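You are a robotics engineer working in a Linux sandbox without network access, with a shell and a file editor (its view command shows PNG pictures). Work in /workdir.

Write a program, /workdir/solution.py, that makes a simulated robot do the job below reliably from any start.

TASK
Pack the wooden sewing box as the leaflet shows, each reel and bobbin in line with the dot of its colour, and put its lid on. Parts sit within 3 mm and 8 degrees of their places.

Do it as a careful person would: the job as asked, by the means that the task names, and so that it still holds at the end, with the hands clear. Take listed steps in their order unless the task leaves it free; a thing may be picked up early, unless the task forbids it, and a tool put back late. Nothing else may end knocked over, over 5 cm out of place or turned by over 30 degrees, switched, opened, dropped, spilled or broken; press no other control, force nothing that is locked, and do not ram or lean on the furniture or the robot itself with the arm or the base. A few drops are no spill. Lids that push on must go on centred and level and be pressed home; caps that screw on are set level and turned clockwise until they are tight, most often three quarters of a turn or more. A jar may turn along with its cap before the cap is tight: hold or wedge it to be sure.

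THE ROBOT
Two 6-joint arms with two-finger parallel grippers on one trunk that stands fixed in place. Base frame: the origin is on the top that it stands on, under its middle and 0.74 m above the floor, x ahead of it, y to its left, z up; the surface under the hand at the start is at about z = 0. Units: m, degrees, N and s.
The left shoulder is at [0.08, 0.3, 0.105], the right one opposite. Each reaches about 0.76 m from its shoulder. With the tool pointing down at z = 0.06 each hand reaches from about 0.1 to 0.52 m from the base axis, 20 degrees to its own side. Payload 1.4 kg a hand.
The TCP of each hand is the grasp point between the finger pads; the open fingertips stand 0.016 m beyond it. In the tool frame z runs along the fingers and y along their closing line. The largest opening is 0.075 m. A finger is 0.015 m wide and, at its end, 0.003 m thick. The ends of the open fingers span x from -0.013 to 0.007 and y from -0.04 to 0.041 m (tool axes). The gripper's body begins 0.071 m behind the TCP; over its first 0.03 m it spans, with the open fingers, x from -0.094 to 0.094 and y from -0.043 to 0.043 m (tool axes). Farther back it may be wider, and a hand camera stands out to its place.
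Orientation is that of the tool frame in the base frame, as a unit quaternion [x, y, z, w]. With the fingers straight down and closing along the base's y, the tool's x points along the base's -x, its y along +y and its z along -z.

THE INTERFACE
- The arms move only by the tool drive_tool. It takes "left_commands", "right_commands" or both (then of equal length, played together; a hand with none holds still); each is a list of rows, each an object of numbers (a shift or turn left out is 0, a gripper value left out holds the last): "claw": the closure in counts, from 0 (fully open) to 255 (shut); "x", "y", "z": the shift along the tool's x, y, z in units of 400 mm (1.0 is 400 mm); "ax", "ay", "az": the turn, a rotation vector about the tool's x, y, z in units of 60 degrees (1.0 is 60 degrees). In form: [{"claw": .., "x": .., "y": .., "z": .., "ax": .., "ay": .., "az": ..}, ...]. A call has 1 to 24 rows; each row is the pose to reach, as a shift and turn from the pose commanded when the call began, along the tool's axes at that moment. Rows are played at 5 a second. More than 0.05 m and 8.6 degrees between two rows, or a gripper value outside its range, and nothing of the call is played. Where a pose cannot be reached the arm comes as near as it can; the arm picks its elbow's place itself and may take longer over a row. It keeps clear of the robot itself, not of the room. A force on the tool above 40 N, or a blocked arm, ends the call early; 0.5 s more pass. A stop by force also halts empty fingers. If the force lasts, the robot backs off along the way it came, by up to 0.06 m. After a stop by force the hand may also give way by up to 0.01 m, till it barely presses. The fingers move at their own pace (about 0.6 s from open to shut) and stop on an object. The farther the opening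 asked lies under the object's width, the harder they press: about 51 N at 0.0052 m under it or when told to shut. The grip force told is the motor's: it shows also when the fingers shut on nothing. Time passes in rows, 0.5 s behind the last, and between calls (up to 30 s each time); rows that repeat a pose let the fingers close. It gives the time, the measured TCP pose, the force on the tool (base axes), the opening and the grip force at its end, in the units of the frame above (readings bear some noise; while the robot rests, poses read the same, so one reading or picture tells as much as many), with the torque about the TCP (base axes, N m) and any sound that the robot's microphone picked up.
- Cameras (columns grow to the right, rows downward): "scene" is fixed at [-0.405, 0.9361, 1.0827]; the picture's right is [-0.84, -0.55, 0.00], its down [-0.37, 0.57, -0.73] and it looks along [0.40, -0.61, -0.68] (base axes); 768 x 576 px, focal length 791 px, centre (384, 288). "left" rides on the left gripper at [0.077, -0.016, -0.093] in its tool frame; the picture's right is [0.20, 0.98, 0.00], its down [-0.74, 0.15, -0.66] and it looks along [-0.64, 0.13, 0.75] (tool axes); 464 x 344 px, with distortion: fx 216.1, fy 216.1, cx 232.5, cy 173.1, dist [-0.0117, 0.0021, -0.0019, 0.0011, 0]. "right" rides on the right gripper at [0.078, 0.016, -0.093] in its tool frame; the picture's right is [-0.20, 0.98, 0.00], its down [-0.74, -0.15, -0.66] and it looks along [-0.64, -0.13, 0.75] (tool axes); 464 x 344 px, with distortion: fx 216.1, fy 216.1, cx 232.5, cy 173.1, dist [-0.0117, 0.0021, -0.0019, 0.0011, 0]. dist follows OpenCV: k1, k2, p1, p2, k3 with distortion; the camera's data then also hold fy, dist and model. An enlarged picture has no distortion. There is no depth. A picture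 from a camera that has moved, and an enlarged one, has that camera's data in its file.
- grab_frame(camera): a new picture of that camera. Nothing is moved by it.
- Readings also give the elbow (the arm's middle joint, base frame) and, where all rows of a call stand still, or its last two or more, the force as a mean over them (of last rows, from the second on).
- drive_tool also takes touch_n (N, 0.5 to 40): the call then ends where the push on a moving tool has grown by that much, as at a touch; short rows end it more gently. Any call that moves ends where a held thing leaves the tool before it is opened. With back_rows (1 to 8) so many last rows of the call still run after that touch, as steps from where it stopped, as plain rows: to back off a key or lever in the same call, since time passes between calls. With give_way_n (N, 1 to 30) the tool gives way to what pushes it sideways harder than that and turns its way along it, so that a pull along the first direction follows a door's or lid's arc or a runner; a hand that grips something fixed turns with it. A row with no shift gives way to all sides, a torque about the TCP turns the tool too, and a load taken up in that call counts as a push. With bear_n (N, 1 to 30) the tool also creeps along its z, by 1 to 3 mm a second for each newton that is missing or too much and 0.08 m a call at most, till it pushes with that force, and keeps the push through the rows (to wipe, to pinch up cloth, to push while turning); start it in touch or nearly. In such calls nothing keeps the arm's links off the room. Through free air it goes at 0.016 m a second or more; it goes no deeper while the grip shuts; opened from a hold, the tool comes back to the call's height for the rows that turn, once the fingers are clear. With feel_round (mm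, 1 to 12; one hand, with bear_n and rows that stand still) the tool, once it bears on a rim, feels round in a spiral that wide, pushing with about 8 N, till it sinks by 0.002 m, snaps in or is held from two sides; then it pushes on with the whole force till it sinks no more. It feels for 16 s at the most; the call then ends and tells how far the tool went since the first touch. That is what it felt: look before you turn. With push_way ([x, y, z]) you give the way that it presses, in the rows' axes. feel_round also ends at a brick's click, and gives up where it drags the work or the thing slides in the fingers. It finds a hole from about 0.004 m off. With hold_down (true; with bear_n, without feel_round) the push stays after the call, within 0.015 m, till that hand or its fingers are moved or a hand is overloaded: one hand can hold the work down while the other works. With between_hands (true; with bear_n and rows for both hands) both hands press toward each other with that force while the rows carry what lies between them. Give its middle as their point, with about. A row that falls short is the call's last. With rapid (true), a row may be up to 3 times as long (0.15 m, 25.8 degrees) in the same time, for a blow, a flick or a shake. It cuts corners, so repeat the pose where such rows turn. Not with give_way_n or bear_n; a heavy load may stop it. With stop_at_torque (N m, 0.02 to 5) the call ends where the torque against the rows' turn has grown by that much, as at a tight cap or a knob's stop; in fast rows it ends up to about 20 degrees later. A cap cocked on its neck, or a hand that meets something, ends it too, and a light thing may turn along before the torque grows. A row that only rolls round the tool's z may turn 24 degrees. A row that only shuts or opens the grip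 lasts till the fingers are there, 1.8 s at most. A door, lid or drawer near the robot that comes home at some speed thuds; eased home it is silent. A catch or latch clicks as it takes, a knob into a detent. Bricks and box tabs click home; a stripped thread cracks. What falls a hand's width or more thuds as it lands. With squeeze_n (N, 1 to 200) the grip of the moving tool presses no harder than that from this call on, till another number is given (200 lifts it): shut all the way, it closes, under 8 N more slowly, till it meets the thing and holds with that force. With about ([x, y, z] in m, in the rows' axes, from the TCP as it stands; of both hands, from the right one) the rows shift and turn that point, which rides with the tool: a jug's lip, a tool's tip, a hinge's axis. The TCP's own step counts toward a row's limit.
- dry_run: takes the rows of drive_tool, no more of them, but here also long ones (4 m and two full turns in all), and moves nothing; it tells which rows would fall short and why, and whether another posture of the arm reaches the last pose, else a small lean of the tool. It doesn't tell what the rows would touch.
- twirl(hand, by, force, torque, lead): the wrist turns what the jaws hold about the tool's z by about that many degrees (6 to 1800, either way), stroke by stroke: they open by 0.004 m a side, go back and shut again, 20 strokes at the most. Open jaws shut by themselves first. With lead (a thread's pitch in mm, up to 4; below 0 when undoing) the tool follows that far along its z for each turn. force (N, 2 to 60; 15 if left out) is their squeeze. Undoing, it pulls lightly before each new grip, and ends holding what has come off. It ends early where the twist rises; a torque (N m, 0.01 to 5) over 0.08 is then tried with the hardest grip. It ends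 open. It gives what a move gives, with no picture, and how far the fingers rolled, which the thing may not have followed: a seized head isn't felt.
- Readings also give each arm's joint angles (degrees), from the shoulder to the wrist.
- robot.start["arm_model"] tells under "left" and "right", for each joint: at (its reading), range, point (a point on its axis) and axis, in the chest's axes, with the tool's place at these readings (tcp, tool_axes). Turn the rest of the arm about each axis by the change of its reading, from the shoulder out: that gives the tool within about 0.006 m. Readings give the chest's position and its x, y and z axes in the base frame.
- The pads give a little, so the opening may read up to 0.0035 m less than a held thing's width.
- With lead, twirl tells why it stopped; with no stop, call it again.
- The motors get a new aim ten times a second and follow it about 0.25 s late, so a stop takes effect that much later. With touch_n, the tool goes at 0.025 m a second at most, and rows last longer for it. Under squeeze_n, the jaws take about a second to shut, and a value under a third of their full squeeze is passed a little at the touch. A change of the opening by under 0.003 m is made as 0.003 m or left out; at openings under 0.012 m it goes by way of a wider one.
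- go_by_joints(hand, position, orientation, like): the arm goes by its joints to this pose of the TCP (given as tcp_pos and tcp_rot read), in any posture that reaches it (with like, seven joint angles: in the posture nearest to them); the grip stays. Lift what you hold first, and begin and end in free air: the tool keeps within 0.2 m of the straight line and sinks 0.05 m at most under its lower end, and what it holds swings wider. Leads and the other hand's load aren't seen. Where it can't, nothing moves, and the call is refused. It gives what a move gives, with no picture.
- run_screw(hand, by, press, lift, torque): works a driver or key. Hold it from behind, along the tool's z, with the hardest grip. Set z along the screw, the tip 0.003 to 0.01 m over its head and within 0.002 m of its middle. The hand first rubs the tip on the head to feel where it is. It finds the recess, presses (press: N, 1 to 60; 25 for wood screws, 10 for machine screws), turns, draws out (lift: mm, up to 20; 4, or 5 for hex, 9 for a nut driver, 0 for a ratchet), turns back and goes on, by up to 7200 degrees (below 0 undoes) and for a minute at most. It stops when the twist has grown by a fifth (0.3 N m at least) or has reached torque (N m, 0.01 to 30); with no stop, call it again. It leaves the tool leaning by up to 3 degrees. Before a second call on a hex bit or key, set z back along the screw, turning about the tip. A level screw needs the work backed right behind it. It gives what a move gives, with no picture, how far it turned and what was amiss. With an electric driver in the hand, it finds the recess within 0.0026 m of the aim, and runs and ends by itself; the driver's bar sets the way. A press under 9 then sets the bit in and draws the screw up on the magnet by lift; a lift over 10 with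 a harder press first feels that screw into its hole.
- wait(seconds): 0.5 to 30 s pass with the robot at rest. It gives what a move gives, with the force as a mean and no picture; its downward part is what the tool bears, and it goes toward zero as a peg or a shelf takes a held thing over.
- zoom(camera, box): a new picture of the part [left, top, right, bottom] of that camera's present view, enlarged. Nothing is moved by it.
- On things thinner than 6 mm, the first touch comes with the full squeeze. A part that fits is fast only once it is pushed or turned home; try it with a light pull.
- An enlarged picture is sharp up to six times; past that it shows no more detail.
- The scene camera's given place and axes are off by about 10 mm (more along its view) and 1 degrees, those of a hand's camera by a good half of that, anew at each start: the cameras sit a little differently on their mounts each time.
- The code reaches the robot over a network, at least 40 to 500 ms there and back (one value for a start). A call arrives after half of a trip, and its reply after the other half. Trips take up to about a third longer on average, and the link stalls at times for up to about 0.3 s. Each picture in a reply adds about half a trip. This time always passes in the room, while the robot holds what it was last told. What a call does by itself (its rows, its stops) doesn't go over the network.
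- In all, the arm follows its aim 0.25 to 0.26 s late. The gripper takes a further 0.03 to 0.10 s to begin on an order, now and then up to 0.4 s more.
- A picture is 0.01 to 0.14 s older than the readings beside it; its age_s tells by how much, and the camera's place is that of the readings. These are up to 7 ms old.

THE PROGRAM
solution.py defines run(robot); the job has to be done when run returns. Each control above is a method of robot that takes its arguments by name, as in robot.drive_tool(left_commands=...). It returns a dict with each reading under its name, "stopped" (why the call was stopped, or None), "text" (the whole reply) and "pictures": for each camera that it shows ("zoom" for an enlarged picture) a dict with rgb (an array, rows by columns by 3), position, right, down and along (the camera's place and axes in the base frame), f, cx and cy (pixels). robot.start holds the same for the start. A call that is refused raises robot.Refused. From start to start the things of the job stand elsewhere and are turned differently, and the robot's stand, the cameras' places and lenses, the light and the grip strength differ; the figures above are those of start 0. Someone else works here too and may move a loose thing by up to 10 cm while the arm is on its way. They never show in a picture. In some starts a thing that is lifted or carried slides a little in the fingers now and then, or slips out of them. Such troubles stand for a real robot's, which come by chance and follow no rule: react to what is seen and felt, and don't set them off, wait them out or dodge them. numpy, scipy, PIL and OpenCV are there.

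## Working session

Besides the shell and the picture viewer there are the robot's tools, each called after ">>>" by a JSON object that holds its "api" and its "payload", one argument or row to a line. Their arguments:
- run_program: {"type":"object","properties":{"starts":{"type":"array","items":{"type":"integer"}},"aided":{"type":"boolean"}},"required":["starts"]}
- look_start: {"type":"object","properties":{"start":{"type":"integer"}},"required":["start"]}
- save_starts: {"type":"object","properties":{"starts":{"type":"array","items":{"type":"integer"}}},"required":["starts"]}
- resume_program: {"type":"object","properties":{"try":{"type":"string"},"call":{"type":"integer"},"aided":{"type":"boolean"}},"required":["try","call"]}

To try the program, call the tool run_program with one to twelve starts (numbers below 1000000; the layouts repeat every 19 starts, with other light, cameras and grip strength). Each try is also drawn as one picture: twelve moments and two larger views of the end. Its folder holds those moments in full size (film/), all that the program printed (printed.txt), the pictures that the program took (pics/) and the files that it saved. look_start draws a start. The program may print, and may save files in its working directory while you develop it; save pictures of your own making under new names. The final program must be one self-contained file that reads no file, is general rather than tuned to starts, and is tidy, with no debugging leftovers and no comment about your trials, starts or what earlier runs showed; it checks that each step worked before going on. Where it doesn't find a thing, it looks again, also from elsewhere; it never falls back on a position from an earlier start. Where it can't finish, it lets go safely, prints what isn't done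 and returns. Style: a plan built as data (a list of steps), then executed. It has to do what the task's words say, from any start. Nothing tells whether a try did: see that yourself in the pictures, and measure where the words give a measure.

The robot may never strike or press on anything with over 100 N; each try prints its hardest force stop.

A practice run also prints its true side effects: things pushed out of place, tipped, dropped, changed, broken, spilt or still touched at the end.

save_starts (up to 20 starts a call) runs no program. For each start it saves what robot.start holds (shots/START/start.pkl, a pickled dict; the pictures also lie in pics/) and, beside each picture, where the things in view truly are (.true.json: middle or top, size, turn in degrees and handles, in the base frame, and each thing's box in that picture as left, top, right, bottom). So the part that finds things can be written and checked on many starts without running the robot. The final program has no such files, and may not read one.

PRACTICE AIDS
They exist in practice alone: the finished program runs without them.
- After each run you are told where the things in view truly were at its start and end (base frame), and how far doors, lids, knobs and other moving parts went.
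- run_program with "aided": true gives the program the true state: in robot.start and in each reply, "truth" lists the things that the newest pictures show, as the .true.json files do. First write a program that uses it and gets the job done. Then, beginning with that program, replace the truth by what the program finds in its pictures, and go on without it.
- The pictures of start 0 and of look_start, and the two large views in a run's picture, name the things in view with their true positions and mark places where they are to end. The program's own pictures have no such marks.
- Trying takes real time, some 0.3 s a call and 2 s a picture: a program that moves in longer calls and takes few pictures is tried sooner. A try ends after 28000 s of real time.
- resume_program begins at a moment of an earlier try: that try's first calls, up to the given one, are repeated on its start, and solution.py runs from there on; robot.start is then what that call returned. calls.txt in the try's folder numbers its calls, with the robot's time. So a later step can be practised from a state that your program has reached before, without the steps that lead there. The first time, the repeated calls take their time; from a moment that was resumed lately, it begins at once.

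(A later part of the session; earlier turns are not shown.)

```bash
cd /workdir && cat mod/head.txt && cat mod/job.py
```

```text
"""Packs the sewing box as its leaflet shows, and puts the lid on.

The things are found by fitting their shapes to the pictures. Each part is gripped after a close look, carried to
its seat (over a stop on the table if it has to be stood up or handed over), lowered softly till it goes in, and
checked there. PLAN, at the end, lists the steps.
"""
from skills import *

# ---------------------------------------------------------------- the job

TRIES = 12


class Job(Packer):
    """Carries out the steps of the plan. due holds the parts that belong in the box by now, step by step."""

    def __init__(self, robot):
        super().__init__(robot)
        self.due = []

    def effort(self, part):
        return 30 if part.lost else min(self.router(part, self.goal(part)).take(part.T).cost, 60)

    def pack(self, *names):
        """Packs some parts, the handiest first, after any earlier one that has come off its seat."""
        if names and (parts := [self.parts[name] for name in names]) not in self.due:
            self.due.append(parts)
        while loose := next(filter(None, ([part for part in step if not part.packed] for step in self.due)), None):
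            if self.held:
                part = self.held
            else:
                part = loose[0] if len(loose) == 1 else min(loose, key=lambda p: self.effort(p) + 10 * max(p.tries - 2, 0))
            part.tries += 1
            dev(part.name, self.robot.n, round(self.robot.t), clock())
            if part.tries > TRIES:
                raise Hopeless(f'the {part.name} could not be packed')
            if not self.held:
                if part.lost:
                    self.hunt(part)
                try:
                    self.take(part, self.goal(part))
                except NoWay:
                    self.take(self.blocker(part), None)
            self.put(self.goal(self.held) if self.held in loose else None)
            keep(self, f'state{self.robot.n}')  # dev

    def blocker(self, part):
        """The neighbour without which a part could be gripped."""
        for other in self.neighbours(part, 0.1):
            if np.isfinite(self.router(part, self.goal(part), other).take(part.T).cost):
                dev('  blocker', other.name)
                return other
        part.lost = True
        raise Trouble(f'no grip fits the {part.name}')

    def check_box(self):
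        """Looks over everything in the box, and packs again what is not on its seat."""
        self.pack()
        doubtful = [part for step in self.due for part in step]
        for side in (0, 0.9, -0.9):
            for view in self.glimpse(self.belief.place('box')[:3, 3], side, 0.2) if doubtful else ():
                self.things()
                dump(self, view, doubtful[0], doubtful[0].T, 'all')  # dev
                doubtful = [part for part in doubtful if not self.verdict(part, view)[0]]
        for part in doubtful:
            for view in self.glimpse(part.body.centre, 0, 0.13):
                self.inspect(part, view.name)

    def recover(self):
        """After a mishap: lifts the hand clear, letting go of a load that is stuck or gone, and looks for the box and the board."""
        if self.held:
            arm = self.arms[self.holder]
            arm.grip(None)
            if arm.opening > max(self.width - 5 * MM, 2 * MM):
                with contextlib.suppress(Caught):
                    self.withdraw()
            if self.perch or arm.opening < max(self.width - 5 * MM, 2 * MM):
                self.things()
                arm.grip(opening_for(self.width, LET_GO))
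                self.held.lost, self.held = True, None
        self.withdraw()
        if self.surveyed:
            self.check_landmarks()

    def rest(self):
        """Sets down what is still held, and takes the hands clear."""
        if self.held:
            self.put(None)
        self.withdraw()
        self.park(*SIDE)

    def carry_out(self, step):
        """Does a step, recovering from mishaps on the way; tells whether it got done."""
        for attempt in range(step.attempts):
            try:
                if attempt:
                    self.recover()
                step.action(self, *step.parts)
                return True
            except Trouble as trouble:
                print(f'{step.title}: {trouble}')
                dev('TROUBLE', trouble, self.robot.n)
                if isinstance(trouble, Hopeless):
                    break
        return False


class Hopeless(Trouble):
    """Trying again has not helped."""


@dataclasses.dataclass
class Step:
    title: str
    action: callable
    parts: tuple = ()
    attempts: int = 20


PLAN = [
    Step('get ready', Job.wake, attempts=3),
    Step('find the box', Job.find_box, attempts=3),
    Step('find the parts', Job.find_parts, attempts=3),
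    Step('put the reels on their pegs', Job.pack, tuple(f'{thread} reel' for thread in THREADS)),
    Step('put the bobbins on their pins', Job.pack, tuple(f'{thread} bobbin' for thread in THREADS)),
    Step('put the tape measure in its ring', Job.pack, ('tape measure',)),
    Step('put in the pincushion, the thimble and the chalk', Job.pack, ('pincushion', 'thimble', 'chalk')),
    Step('put in the needle tube', Job.pack, ('needle tube',)),
    Step('slide the divider in', Job.pack, ('divider',)),
    Step('check the packed box', Job.check_box),
    Step('put the lid on', Job.pack, ('lid',)),
]
FINISH = Step('take the hands clear', Job.rest, attempts=3)


def run(robot):
    robot = Counted(robot)  # dev
    job, left = Job(robot), list(PLAN)
    left = resume(job, left)  # dev
    while left and job.carry_out(left[0]):
        left.pop(0)
        if job.surveyed: keep(job, f'state{robot.n}')  # dev
    if not job.carry_out(FINISH):
        left.append(FINISH)
    print('Not done: ' + '; '.join(step.title for step in left) if left else 'The sewing box is packed and its lid is on.')
    dev('END', [step.title for step in left], robot.n, robot.t, clock())
```

```bash
cd /workdir && cat mod/skills.py
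```

```text
from search import *

# ---------------------------------------------------------------- taking and placing

SQUEEZE, HOPS, HOVER = 45, 14, 3 * MM
JUST_GRIPPED, AT_REST, SLID = spread((1.5, 0.6, 1.5), 0.8), spread((0.8, 0.4, 0.8), (0.5, 1.3, 0.5)), spread((3.5, 0.6, 3.5), (1.5, 7, 1.5))


def about_centre(cov, tool, centre):
    """The covariance of a twist, given about the pinch in the tool's axes, about another point in the outer axes."""
    A = block_diag(tool[:3, :3], tool[:3, :3])
    A[:3, 3:] = np.cross(tool[:3, :3].T, centre - apply(tool, PINCH)).T
    return A @ cov @ A.T


class Hunch:
    """Where a seat may truly be, as shifts and a turn from where it is seen, after the places where the part did not go in.
    It is least sure along the line of sight."""

    def __init__(self, part, ray):
        self.half, self.play = part.kind.shape.hi[1::-1] * (not part.kind.round), np.array(part.play) * MM
        steps = np.array(list(itertools.product(range(-9, 10), range(-9, 10), range(-4, 5) if self.half.any() else [0])))
        self.spots, self.odds = steps * (0.5 * MM, 0.5 * MM, 0.3 * DEG), 1 + dot(steps ** 2, 1 / np.array([12, 12, 6]))
        self.odds = (self.odds - (steps[:, :2] @ unit(ray)[:2]) ** 2 / 13) ** -4

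    def enters(self, spot):
        off = np.abs(spot[..., None, :] - self.spots)
        return 0.5 - 0.5 * np.tanh((off[..., :2] + off[..., 2:] * self.half - self.play).max(-1) / (0.5 * MM))

    def best(self):
        spots = self.spots[np.argsort(-self.odds)[:150]]
        return spots[(self.enters(spots) @ self.odds).argmax()]

    def rule_out(self, spot):
        self.odds *= 1 - 0.8 * self.enters(spot)


class Packer(Finder):
    """Takes parts and sets them down under the hands' cameras. perch is the hand that works low down and the height above it;
    first_grip is how the held part sat in the fingers when it was lifted or last slid."""

    perch, first_grip, width = None, None, 0.0

    def router(self, part, goal, *without):
        return Router(self.belief, self.terrain(part, *without), part.kind, goal, part.T)

    def approach(self, move):
        """Brings the tool to where it can come straight down; tells whether it could."""
        if not np.isfinite(move.cost):
            raise NoWay('no grip fits')
        self.perch, above, opening = None, shift(z=move.lift) @ move.tool, None if self.held else self.gape(move)
        self.park(*set(SIDE) - {move.hand})
        try:
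            self.travel(move.hand, self.belief.joints(move.hand, above), opening, [self.belief.joints(move.hand, move.tool)])
        except NoWay:
            dev('  no way')
            self.belief.shunned[move.hand].append((self.belief.joints(move.hand, move.tool), 20))
            return False
        self.arms[move.hand].home_in(above, opening)
        self.perch = move.hand, above[Z, 3]
        return True

    def withdraw(self):
        if self.perch:
            hand, height = self.perch
            self.arms[hand].rise(max(height - self.arms[hand].tool[Z, 3], MM), bool(self.held))
            self.perch = None

    def gape(self, move):
        """How wide the fingers may open above a part, to be out of the camera's way."""
        terrain, tool = self.terrain(), shift(z=move.lift - 4 * MM) @ move.tool
        return max(w for w in (WIDE, 0.055, 0.04, move.opening) if w == move.opening or terrain.clearance(carry(tool, hand_balls(w))) > 5 * MM)

    def close_up(self, camera, body):
        return self.picture(camera, body.centre + 1.5 * (body.corners - body.centre), 4.5)

    def sight(self, view, part, near, far, T=None):
        """Where a view shows a part: near its place or near T, unless it fits clearly better farther off; and whether it does."""
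        others, body = self.scenery(view, part), part.body
        near = Sighting(view, body if T is None else Body(body.shape, T), others, part.kind.colour, near)
        far = Sighting(view, body, others, part.kind.colour, far)
        dev('   ', *(f'{s.match:.2f}/{s.score:.2f}' for s in (near, far)), f'seen {near.seen:.2f}', end='')
        return (far, True) if far.score + 0.5 * far.match > near.score + 0.5 * near.match + 0.1 else (near, False)

    # ------------------------------------------------------------ taking

    def study(self, part, hand):
        """Looks at a part from close by, and tells how far above its ground it seems to be."""
        view = self.picture(hand)
        self.align(view)
        self.review(view, part)
        view, shape = self.close_up(hand, part.body), part.kind.shape
        sighting, _ = self.sight(view, part, spread((1.5, 1.5, 1), 1), spread((4, 4, 1.5), (4, 4, 4)))
        T, tilt = sighting.T, np.arccos(min(abs(sighting.T[Z, Z]), 1))
        dev(' study', (T - part.T)[:3, 3] / MM, f'tilt {tilt / DEG:.1f}', true_off(self, view, part, T))
        dump(self, view, part, part.T, 'study')  # dev
        if sighting.match + sighting.score < 0.9 or sighting.seen < 0.2:
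            if part.vouched:
                return 0.0
            part.lost = True
            raise Trouble(f'the {part.name} is not seen where it was')
        centre, level = apply(T, shape.centre), min(tilt, 90 * DEG - tilt) < 5 * DEG
        if tilt < 5 * DEG or part.kind.round:
            heading, pitch = T[:2, X if tilt < 5 * DEG else Z], np.arccos(np.clip(T[Z, Z], -1, 1))
            pitch = np.round(pitch / (90 * DEG)) * 90 * DEG if level else pitch
            T = shift(*centre) @ turn(Z, np.arctan2(*heading[::-1])) @ turn(Y, pitch) @ shift(*-shape.centre)
        above = apply(T, shape.points)[:, Z].min() - self.ground(centre, part)
        above *= level and abs(above) < 4 * MM
        part.T = shift(z=-above) @ T
        return above

    def take(self, part, goal):
        move = self.router(part, goal).take(part.T)
        for _ in range(6):
            if not self.approach(move):
                move = self.router(part, goal).take(part.T)
                continue
            above = self.study(part, move.hand)
            last, move = move, self.router(part, goal).take(part.T, nearness=2.0)
            dev('  take', move.hand, f'cost {move.cost:.1f} room {move.room / MM:.1f} above {above / MM:.1f}')
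            if move.hand == last.hand and alike(move.tool, last.tool, 8 * MM, 10 * DEG):
                break
        else:
            raise Trouble(f'no grip on the {part.name}')
        arm, tool, part.vouched = self.arms[move.hand], shift(z=above) @ move.tool, False
        arm.home_in(shift(z=move.lift - 4 * MM) @ tool, move.opening)
        self.perch = move.hand, tool[Z, 3] + move.lift
        lag = arm.glide(tool)
        dev('  down', (arm.tool - tool)[:3, 3] / MM, arm.sag / DEG)
        if MM < abs(lag) < 4 * MM:
            lag = arm.glide(shift(z=-0.7 * lag) @ tool) - 0.7 * lag
            dev('  down', (arm.tool - tool)[:3, 3] / MM)
        if lag < 4 * MM:
            before = arm.tool  # dev
            arm.grip(0, squeeze_n=SQUEEZE)
            grip = inv(arm.tool) @ shift(z=above) @ part.T
            dev('  grip', f'{arm.opening / MM:.1f}', move.width / MM, (inv(before) @ arm.tool)[:3, 3] / MM)
            if -4.5 * MM < arm.opening - move.width < 1.5 * MM:
                self.held, self.holder, self.width = part, move.hand, move.width
                self.grip = self.first_grip = shift(y=-apply(grip, part.kind.shape.centre)[Y]) @ grip
                self.withdraw()
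                return self.check_load(self.holder, JUST_GRIPPED)
            arm.grip(move.opening)
        self.belief.shunned[move.hand].append((arm.q, 3))
        raise Trouble(f'the fingers missed the {part.name}')

    def check_load(self, camera, doubt=AT_REST, view=None):
        """Measures how the held part sits in the fingers; it may have slid."""
        part, centre = self.held, apply(self.load(), self.held.kind.shape.centre)
        view = view or self.close_up(camera, Body(part.kind.shape, self.load()))
        tool = self.arms[self.holder].tool
        sighting, slid = self.sight(view, part, about_centre(doubt, tool, centre), about_centre(SLID, tool, centre), tool @ self.first_grip)
        dump(self, view, part, part.T, 'load')  # dev
        d = untwist(inv(tool) @ sighting.T @ inv(self.first_grip), apply(inv(tool), part.body.centre))  # dev
        if sighting.quality > 0.42:
            self.grip = inv(tool) @ sighting.T
            if slid or doubt is JUST_GRIPPED:
                self.first_grip = self.grip
        dev(' load' + ' SLID' * slid, d[:3] / MM, d[3:] / DEG, true_off(self, view, part, self.load()))

    # ------------------------------------------------------------ placing

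    def put(self, goal):
        """Brings the held part to its seat at goal, or to a stop on the way."""
        part, arm, router = self.held, self.arms[self.holder], self.router(self.held, goal)
        move = router.put(arm.hand, self.grip, self.width)
        for _ in range(6):
            dev('  put', f'cost {move.cost:.1f} room {move.room / MM:.1f}', move.final, move.T[:3, 3] / MM if move.hand else '')
            if not self.approach(move):
                move = router.put(arm.hand, self.grip, self.width)
                continue
            if move.final:
                self.watch()
            else:
                self.check_load(arm.hand)
            last, move = move, router.put(arm.hand, self.grip, self.width, nearness=2.0)
            if move.final == last.final and alike(move.tool, last.tool, 8 * MM, 10 * DEG):
                break
        else:
            raise Trouble(f'no way to set the {part.name} down')
        if move.final:
            self.insert(move)
        else:
            arm.glide(shift(z=4 * MM) @ move.tool)
            lag = arm.glide(shift(z=-3 * MM) @ move.tool, 2 * MM)
            dev('  stop', lag / MM)
        arm.ease()
        arm.grip(move.opening)
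        self.held, part.packed, part.T = None, move.final, move.T
        self.withdraw()
        if move.final:
            arm.grip(self.gape(move))
            self.inspect(part, arm.hand)

    def watch(self):
        """Looks at the box and at the part held over it; the lid hides the box from the hand's camera."""
        part, hand = self.held, self.holder
        view = self.picture(hand) if part.kind.shape is not LID else self.close_up('scene', self.landmark('box'))
        for mm in (0.7, 6):
            self.belief.loosen('box', spread((mm, mm, 0), (0, 0, mm / 3.5)))
            if (score := self.align(view).get('box', 0)) >= 0.45:
                break
        else:
            dump(self, view, part, part.T, 'nobox')  # dev
            self.belief.shunned[hand].append((self.arms[hand].q, 2))
            raise Trouble('the box is not seen where it was')
        dev(f'    box {score:.2f}' + '!' * (mm > 1), end='')
        if view.name == hand:
            self.check_load(hand)
        else:
            self.check_load(view.name, spread((2, 2, 0.7), 0.5), view)
        return (self.held.body.centre - view.eye) @ self.goal(part)[:3, :3]

    def over(self, move, height, spot=(0, 0, 0)):
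        """The tool's pose that holds the part so high over its seat, shifted and turned by spot."""
        grip, goal = self.grip, self.goal(self.held)
        return goal @ shift(*spot[:2], height) @ turn(Z, spot[2]) @ inv(goal) @ self.held.kind.nearest(goal, move.tool @ grip) @ inv(grip)

    def off_seat(self, move):
        """How far the held part is shifted and turned from its seat, and how high above it the highest corner of its foot is."""
        goal, kind = self.goal(self.held), self.held.kind
        T = inv(goal) @ self.arms[self.holder].tool @ inv(self.over(move, 0)) @ goal
        corners = kind.shape.corners * (1, 1, 0) * 0.9 * (not kind.round)
        return np.r_[T[:2, 3], np.arctan2(T[Y, X], T[X, X])], apply(T, corners)[:, Z].max()

    def insert(self, move):
        """Lowers the held part softly; while it is held up, looks again, hops to the likeliest place and tries there."""
        part, arm, catch = self.held, self.arms[self.holder], self.held.catch * MM
        if part.kind.shape is DIVIDER:
            self.duck_in(move)
        arm.home_in(self.over(move, catch + HOVER))
        hunch = Hunch(part, self.watch())
        for _ in range(HOPS):
            spot = hunch.best()
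            for _ in range(3):
                arm.home_in(self.over(move, catch + HOVER, spot))
                off = np.abs(self.off_seat(move)[0] - spot)
                dev('  hover', spot / (MM, MM, DEG), (self.off_seat(move)[0] - spot) / (MM, MM, DEG), f'{(self.off_seat(move)[1] - catch) / MM:.1f}')
                if (off[:2] + off[2] * hunch.half < 0.75 * hunch.play).all():
                    break
            if self.lower(move, spot):
                return
            spot, height = self.off_seat(move)
            dev('  BLOCKED', spot / (MM, MM, DEG), f'rest {(catch - height) / MM:.1f}')
            hunch.rule_out(spot)
            arm.rise(max(catch - height, 0) + 2 * HOVER, True)
            self.watch()
        raise Trouble(f'the {part.name} does not go in')

    def duck_in(self, move):
        """Takes the divider past the box's rim turned aside, where it has room at both ends."""
        arm, low = self.arms[self.holder], self.held.catch * MM + 2 * HOVER
        spot = max([(0, 0, 16 * DEG), (0, 0, -16 * DEG)], key=lambda s: joint_room(self.belief.joints(arm.hand, self.over(move, low, s))))
        arm.home_in(self.over(move, (RIM - FLOOR) * MM + 2 * HOVER, spot))
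        if arm.glide(self.over(move, low, spot), 3 * MM) > 3.5 * MM:
            raise Trouble('the divider is caught on the rim')
        arm.glide(self.over(move, low))

    def lower(self, move, spot):
        """Lowers the held part in short steps and, once it is in, presses it home; tells whether it is."""
        part, arm, catch = self.held, self.arms[self.holder], self.held.catch * MM
        for height in (*np.arange(catch - 5 * MM, MM, -9 * MM), -2 * MM):
            lag = arm.glide(self.over(move, height, spot), 2.5 * MM if height > catch - 8 * MM else 4 * MM)
            dev('  in', f'{height / MM:.1f} lag {lag / MM:.1f}', self.off_seat(move)[0] / (MM, MM, DEG), f'{self.off_seat(move)[1] / MM:.1f}', arm.force)
            if lag > 2.5 * MM:
                break
        if self.off_seat(move)[1] > catch - (1.2 if part.tight else 2.5) * MM:
            return False
        for force in (12, 19, 26) if part.tight else (5,):
            if force == 12 or 1.5 * MM < self.off_seat(move)[1] < catch - 2 * MM:
                arm.press(self.over(move, 0, self.off_seat(move)[0]), self.goal(part)[:3, 3], force)
                dev('  after', f'{self.off_seat(move)[1] / MM:.1f}')
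        return self.off_seat(move)[1] < min(0.6 * catch, 6 * MM)

    # ------------------------------------------------------------ checking

    def verdict(self, part, view):
        """Whether a view shows a packed part on its seat (None if it doesn't tell), and where it does show it."""
        sighting, _ = self.sight(view, part, spread((0.5, 0.5, 0.7), 1), spread((1.5, 1.5, 3.5), (5, 5, 2)))
        off, tilt = apply(sighting.T, part.kind.shape.centre) - part.body.centre, angle_between(sighting.T[:3, Z], part.T[:3, Z])
        dev(' seat', part.name, off / MM, f'tilt {tilt / DEG:.1f}', true_off(self, view, part, part.T))
        if sighting.seen < 0.3:
            return None, part.T
        return sighting.match + sighting.score > 0.8 and length(off) < 2.8 * MM and tilt < 7 * DEG, sighting.T

    def inspect(self, part, hand):
        """Looks whether a part is on its seat, if need be from other sides too; if not, it counts as loose again."""
        against = []
        for side in (None, 0.8, -0.8):
            views = self.glimpse(part.body.centre, side, 0.13) if side else [self.picture(hand)]
            for view in views:
                if not side:
                    self.align(view)
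                self.things()
                view = self.close_up(view.name, part.body)
                dump(self, view, part, part.T, 'seat')  # dev
                seated, T = self.verdict(part, view)
                if seated:
                    return
                against += [T] * (seated is not None)
            if len(against) > 1:
                break
        if against:
            part.packed, part.T = False, against[-1]
            raise Trouble(f'the {part.name} is not on its seat')
```

```bash
cd /workdir && cat mod/arm.py mod/belief.py mod/dev.py
```

```text
from belief import *
from dev import *  # dev

# ---------------------------------------------------------------- driving an arm

WIDE = 0.075
STIFFNESS = np.array([70, 70, 70, 9, 9, 9])
FRICTION = np.array([0.15, 0.4, 0.33, 0.38, 0.27, 0.18]) * DEG
BACKLASH = np.array([0.45, 0, 0, 0, 0.5, 0.5]) * DEG


class Trouble(Exception):
    """A move or a look did not turn out as planned."""


class NoWay(Trouble):
    """No move was found, and none was made."""


class Caught(Trouble):
    """The hand, or what it holds, is stuck."""


def strides(hand, start, end, pace):
    """Joint angles from start to end, so far apart that each makes one row, easing in and out."""
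    fine = np.linspace(start, end, 41)
    T = forward(hand, fine)
    steps = untwist(inv(T[:-1]) @ T[1:], np.zeros(3))
    rows = np.r_[0, np.cumsum(np.maximum(length(steps[:, :3]) / 0.043, length(steps[:, 3:]) / (7.2 * DEG)) / pace + 1e-9)]
    share = np.cumsum(np.r_[0.7, np.ones(int(rows[-1])), 0.3])
    return np.array([np.interp(share / share[-1] * rows[-1], rows, column) for column in fine.T]).T


class Arm:
    """One arm. aim holds the joint angles last commanded; the soft joints trail them by their sag and,
    in the sense in which they last moved, by their friction."""

    def __init__(self, robot, hand, belief):
        self.robot, self.hand, self.belief = robot, hand, belief
        self.note(robot.start)
        self.aim, self.sense, self.sag = self.q, np.zeros(6), np.zeros(6)

    @property
    def q(self):
        return self.belief.q[self.hand]

    @property
    def tool(self):
        return self.belief.tool(self.hand)

    def note(self, reply):
        self.belief.moved(self.hand, inverse(self.hand, read_pose(reply, self.hand)))
        self.opening = reply[self.hand + '_opening']
        self.force = np.array(reply[self.hand + '_contact_force'])  # dev

    def commands(self, rows, opening=None):
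        claw = {} if opening is None else {'claw': float(np.clip(255 * (1 - opening / WIDE), 0, 255))}
        steps = untwist(inv(forward(self.hand, self.aim)) @ forward(self.hand, rows), np.zeros(3))
        for before, after in zip(steps[:, 3:], steps[1:, 3:]):
            after -= 2 * np.pi * unit(after) * (length(after - before) > np.pi)
        steps /= np.repeat([0.4, 60 * DEG], 3)
        return {self.hand + '_commands': [dict(zip(('x', 'y', 'z', 'ax', 'ay', 'az'), step.tolist()), **claw) for step in steps]}

    def allowed(self, waypoints):
        """Whether the robot would follow a way without coming too near to itself."""
        rows = np.vstack([np.linspace(a, b, n + 1)[1:] for a, b, n in zip([self.aim, *waypoints], waypoints, (3, 14, 3, 2))])
        with contextlib.suppress(self.robot.Refused):
            text = self.robot.dry_run(**self.commands(rows))['text']
            if 'fall short' in text: dev('  DRY', text[:200], self.q / DEG, waypoints[-1] / DEG)  # dev
            return 'fall short' not in text
        return False

    def play(self, rows, opening=None, **options):
        """Commands joint angles, a row for each."""
        if length(untwist(inv(forward(self.hand, self.aim)) @ forward(self.hand, rows[0]), np.zeros(3)) / np.repeat([0.045, 8 * DEG], 3)) > 1.4:
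            rows = [*strides(self.hand, self.aim, rows[0], 0.7), *rows[1:]]
        for some in np.array_split(np.array(rows), (len(rows) + 23) // 24):
            try:
                reply = self.robot.drive_tool(**self.commands(some, opening), **options)
            except self.robot.Refused as refusal:
                raise Trouble(f'the {self.hand} arm refused a move: {refusal}') from None
            self.note(reply)
            self.aim = some[-1]
            if len(reply['text'].split('time:')[0]) > 3: dev('  TEXT', reply['text'].split('time:')[0].strip())  # dev
            if reply['stopped']:
                self.aim, self.sense = self.q, np.zeros(6)
                raise Trouble(f'the {self.hand} arm was stopped: {reply["stopped"]}')

    def lead(self, path):
        """What to command so that the joints follow a path."""
        rows, q = [], self.q
        for goal in path:
            moving = ((goal - q) * self.sense > 0) | (np.abs(goal - q) > np.maximum(BACKLASH / 2, 0.1 * DEG))
            self.sense, q = np.where(moving, np.sign(goal - q), self.sense), np.where(moving, goal, q)
            rows.append(goal + self.sag + FRICTION * self.sense)
        return np.array(rows)

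    def sweep(self, path, opening=None):
        """Follows a path through free air."""
        self.play(self.lead(path), opening)

    def follow(self, waypoints, opening=None):
        """Drives through waypoints in joint angles, slowly on the first and the last leg."""
        legs = zip([self.q, *waypoints], waypoints, (0.5, 1, 0.5))
        self.sweep([q for a, b, pace in legs if np.abs(a - b).max() > 0.01 * DEG for q in strides(self.hand, a, b, pace)], opening)
        if not alike(self.tool, self.belief.tool(self.hand, waypoints[-1]), 20 * MM, 6 * DEG):
            dev('  LAG', (waypoints[-1] - self.q) / DEG, self.force)
            self.aim = self.q
            raise Trouble(f'the {self.hand} arm did not get there')

    def line(self, T, step=12 * MM):
        """Joint angles along a straight line of the tool, about step apart and closer at the end."""
        d = untwist(T @ inv(self.tool), self.tool[:3, 3])
        share = np.cumsum(np.r_[np.ones(int(max(length(d[:3]) / step, length(d[3:]) / (4 * DEG)))), 0.6, 0.25])
        path = self.belief.joints(self.hand, twist(d * share[:, None] / share[-1], self.tool[:3, 3]) @ self.tool)
        if joint_room(path).min() < -1.5 * DEG:
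            raise Trouble(f'the {self.hand} arm cannot reach')
        return path

    def glide(self, T, step=8 * MM):
        """Moves straight on toward T, giving way to whatever it meets; tells how far above T it ends."""
        self.play(self.lead(self.line(T, step)))
        return (self.tool - T)[Z, 3]

    def rise(self, height, warily=False):
        """Moves straight up by so much; warily, it first makes sure that the hand is not caught."""
        start = self.tool
        for up in (11 * MM, height) if warily and height > 16 * MM else (height,):
            if self.glide(shift(z=up) @ start, 12 * MM) < -7 * MM:
                self.ease()
                raise Caught(f'the {self.hand} hand does not come free')

    def home_in(self, T, opening=None):
        """Comes down to T with each joint always from the same side, so that its backlash repeats, and learns from where it ends."""
        path, share = self.line(shift(z=3 * MM) @ T), np.array([1, 0.6, 0.25, 0.08, 0])
        self.sweep(np.vstack([path - BACKLASH, self.belief.joints(self.hand, shift(z=3 * MM * share) @ T) - share[:, None] * BACKLASH]), opening)
        lag = self.belief.joints(self.hand, T) - self.q
        self.sag = np.clip(self.sag + 0.4 * lag / max(np.abs(lag).max() / DEG, 1), -1.2 * DEG, 1.2 * DEG)

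    def press(self, T, point, force):
        """Pushes a point that rides with the tool straight down, toward tool pose T, and eases off again."""
        goal = self.lead([self.belief.joints(self.hand, T)])[0]
        lever = untwist(self.belief.tool(self.hand, self.q + 1e-6 * np.eye(6)) @ inv(self.tool), point)[:, Z] / 1e-6
        self.play(np.repeat(strides(self.hand, self.aim, goal - force * lever / STIFFNESS, 0.3), 2, 0))
        dev('  pressed', force, (self.tool - T)[:3, 3] / MM, self.force)
        self.ease()

    def ease(self):
        """Stays where it is, and pushes on nothing."""
        self.play(strides(self.hand, self.aim, self.q + self.sag, 0.6))

    def grip(self, opening, **options):
        self.play([self.aim], opening, **options)
from vision import *

# ---------------------------------------------------------------- where the cameras and hands truly are


def read_pose(reply, hand):
    return pose(Rotation.from_quat(reply[hand + '_tcp_rot']), reply[hand + '_tcp_pos'])


class Belief:
    """A Kalman filter over what the readings leave open: the cameras' mounts, the arms' bases, their joints' zeros and
    play, and the places of the box and the board, which serve as landmarks. Joint angles are always those of the motors."""

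    PLAY, MEMORY = 0.25 * DEG, 25 * DEG

    def __init__(self, start):
        priors = {'scene': spread(13, 1.1), 'box': spread(0, 0), 'board': spread(0, 0)}
        self.origin, self.q, self.shunned = {'scene': camera_pose(start['pictures']['scene'])}, {}, {hand: [] for hand in SIDE}
        for hand in SIDE:
            self.origin[hand] = inv(read_pose(start, hand)) @ camera_pose(start['pictures'][hand])
            self.q[hand] = inverse(hand, read_pose(start, hand))
            priors |= {hand: spread((5, 5, 8), 0.6), (hand, 'base'): spread(3, 0.15), (hand, 'zeros'): np.eye(6) * (1.7 * DEG) ** 2,
                       (hand, 'play'): np.eye(6) * self.PLAY ** 2}
        self.slot = {name: slice(6 * i, 6 * i + 6) for i, name in enumerate(priors)}
        self.x, self.P = np.zeros(6 * len(priors)), block_diag(*priors.values())

    def state(self, name, x=None):
        return (self.x if x is None else x)[..., self.slot[name]]

    def place(self, name, x=None):
        """The pose of a landmark or of the scene camera, or that of a hand's camera on its tool."""
        return self.origin[name] @ twist(self.state(name, x), np.zeros(3))

    def base(self, hand, x=None):
        return twist(self.state((hand, 'base'), x), SHOULDER[hand])

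    def offsets(self, hand, x=None):
        return self.state((hand, 'zeros'), x) + self.state((hand, 'play'), x)

    def tool(self, hand, q=None, x=None):
        return self.base(hand, x) @ forward(hand, (self.q[hand] if q is None else q) + self.offsets(hand, x))

    def joints(self, hand, T):
        return inverse(hand, inv(self.base(hand)) @ T) - self.offsets(hand)

    def balls(self, hand, q=None):
        return arm_balls(hand, (self.q[hand] if q is None else q) + self.offsets(hand))

    def camera(self, name, x=None):
        return self.tool(name, x=x) @ self.place(name, x) if name in SIDE else self.place(name, x)

    def loosen(self, name, cov, keep=1.0):
        s = self.slot[name]
        self.x[s] *= keep
        self.P[s] *= keep
        self.P[:, s] *= keep
        self.P[s, s] += cov

    def moved(self, hand, q, shaken=0.0):
        way = length(q - self.q[hand])
        keep = np.exp(-way / self.MEMORY - 0.12 * (way > 0.05 * DEG) - shaken)
        self.loosen((hand, 'play'), np.eye(6) * (1 - keep ** 2) * self.PLAY ** 2, keep)
        self.q[hand] = q

    def put(self, name, T, cov):
        self.origin[name] = T
        self.loosen(name, cov, 0.0)

    def doubt(self, view, place, pivot):
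        """How a thing at place(x) would seem to move in a view for a change of the state, and the covariance of that."""
        tried = self.x + 1e-5 * np.eye(len(self.x))
        H = untwist(self.camera(view.name) @ inv(self.camera(view.name, tried)) @ place(tried) @ inv(place(self.x)), pivot).T / 1e-5
        return H, H @ self.P @ H.T

    def learn(self, view, place, bodies, others, least=0.45, noise=spread(0.15, 0.06)):
        """Fits bodies that ride on place(x) in a view and, if enough of their edges show, takes that in."""
        view.T, pivot = self.camera(view.name), np.mean([body.centre for body in bodies], 0)
        H, S = self.doubt(view, place, pivot)
        S = S + noise
        fit = Fit(view, bodies, others, pivot, S)
        if fit.score >= least and fit.count >= 40:
            K = self.P @ H.T @ inv(np.eye(6) + fit.info @ S)
            self.x = self.x + K @ fit.pull
            self.P -= K @ fit.info @ H @ self.P
            self.P = (self.P + self.P.T) / 2
            view.T = self.camera(view.name)
        return fit
from shapes import *
import time,pickle,copy,os
np.set_printoptions(precision=1,suppress=True,linewidth=200)
T0=time.time();RESUME=None
def clock(): return round(time.time()-T0)
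def dev(*a,**k):
    with open('dev.txt','a') as f: print(*a,file=f,**k)
def keep(w,name):
    d=dict(x=w.belief.__dict__,arms={h:{k:v for k,v in a.__dict__.items() if k not in('robot','belief')} for h,a in w.arms.items()},
           parts={n:(p.T,p.packed,p.lost,p.tries) for n,p in w.parts.items()},held=w.held and w.held.name,props={k:b.T for k,b in w.props.items()},
           lens={k:(v.f,v.c) for k,v in w.lens.items()},
           **{k:getattr(w,k) for k in ('gain','wall','dots','surveyed','holder','width','perch','grip','first_grip')})
    pickle.dump(d,open(f'{name}.pkl','wb'))
def restore(w,path):
    d=pickle.load(open(path,'rb'));w.belief.__dict__.update(d['x'])
    for h,a in d['arms'].items(): w.arms[h].__dict__.update(a)
    for n,v in d['parts'].items(): p=w.parts[n];p.T,p.packed,p.lost,p.tries=v;p.tries=0
    for k in ('gain','wall','dots','surveyed','holder','width','perch','grip','first_grip'): setattr(w,k,d[k])
    for k,(f,c) in d['lens'].items(): w.lens[k].f,w.lens[k].c=f,c
    w.held=d['held'] and w.parts[d['held']];w.landmarks=dict(box=box_shape(w.threads()),board=BOARD);w.props={k:Body(LEAFLET if k=='leaflet' else LID_BOARD,T) for k,T in d['props'].items()}
def resume(job,left):
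    if RESUME:
        run,n=RESUME
        if 'scene' in job.robot.start['pictures']: pass
        restore(job,f'/workdir/runs/{run}/state{n}.pkl');job.robot.n=n
        return left[3:]
    return [s for s in left if not s.parts or not ONLY or any(k in p for k in ONLY for p in s.parts)]
ONLY=()
class Counted:
    """numbers the calls like calls.txt"""
    def __init__(s,r,n=0):
        s.r,s.n,s.start,s.Refused,s.t,s.truth=r,n,r.start,r.Refused,0,None
        if RESUME: s.start=pickle.load(open(f'/workdir/runs/{RESUME[0]}/start.pkl','rb'))
        pickle.dump(dict(s.start),open('start.pkl','wb'))
    def __getattr__(s,k):
        def f(**a):
            s.n+=1;o=getattr(s.r,k)(**a);s.t=o.get('time',s.t)
            if k in('drive_tool','wait'):
                with open('log.pkl','ab') as fl: pickle.dump((s.n,a,{x:y for x,y in o.items() if x not in('pictures','truth')}),fl)
            if k in('zoom','grab_frame'):
                s.truth=o.get('truth')
                for t in s.truth or ():
                    if 'sewing box' in t['name'] and 'lid' not in t['name']: s.box=t
            return o
        return f
def true_off(w,view,part,T):
    """true minus believed centre, relative to the box"""
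    b=w.robot.__dict__.get('box');ts=[t for t in view.truth or () if part.name.split()[-1] in t['name']]
    if not b or not ts: return ''
    B=w.belief.place('box');Bt=shift(*b['centre'][:2])@turn(Z,np.arctan2(B[1,0],B[0,0]) if abs((np.arctan2(B[1,0],B[0,0])/DEG-b['yaw']+90)%180-90)<1.2 else b['yaw']*DEG)
    c=apply(Bt@inv(B)@T,part.kind.shape.centre);t=min(ts,key=lambda t:length(c-t['centre']))
    return f"TRUE {(t['centre']-c)/MM} t{t['tilt']}"
def dump(w,view,part,T,tag):
    v={k:x for k,x in view.__dict__.items() if k not in('hsv','maps')};v['rgb']=cv2.imencode('.png',np.clip(np.round(view.rgb),0,255).astype(np.uint8))[1];v['hidden']=cv2.imencode('.png',view.hidden)[1]
    w.things();st=dict(parts={n:p.T for n,p in w.parts.items() if p.T is not None},box=w.belief.place('box'),board=w.belief.place('board'),leaflet=w.props['leaflet'].T,threads=w.threads())
    pickle.dump((v,part.name,T,st),open(f'd{w.robot.n:04d}_{tag}_{part.name.replace(" ","_")}.pkl','wb'))
```

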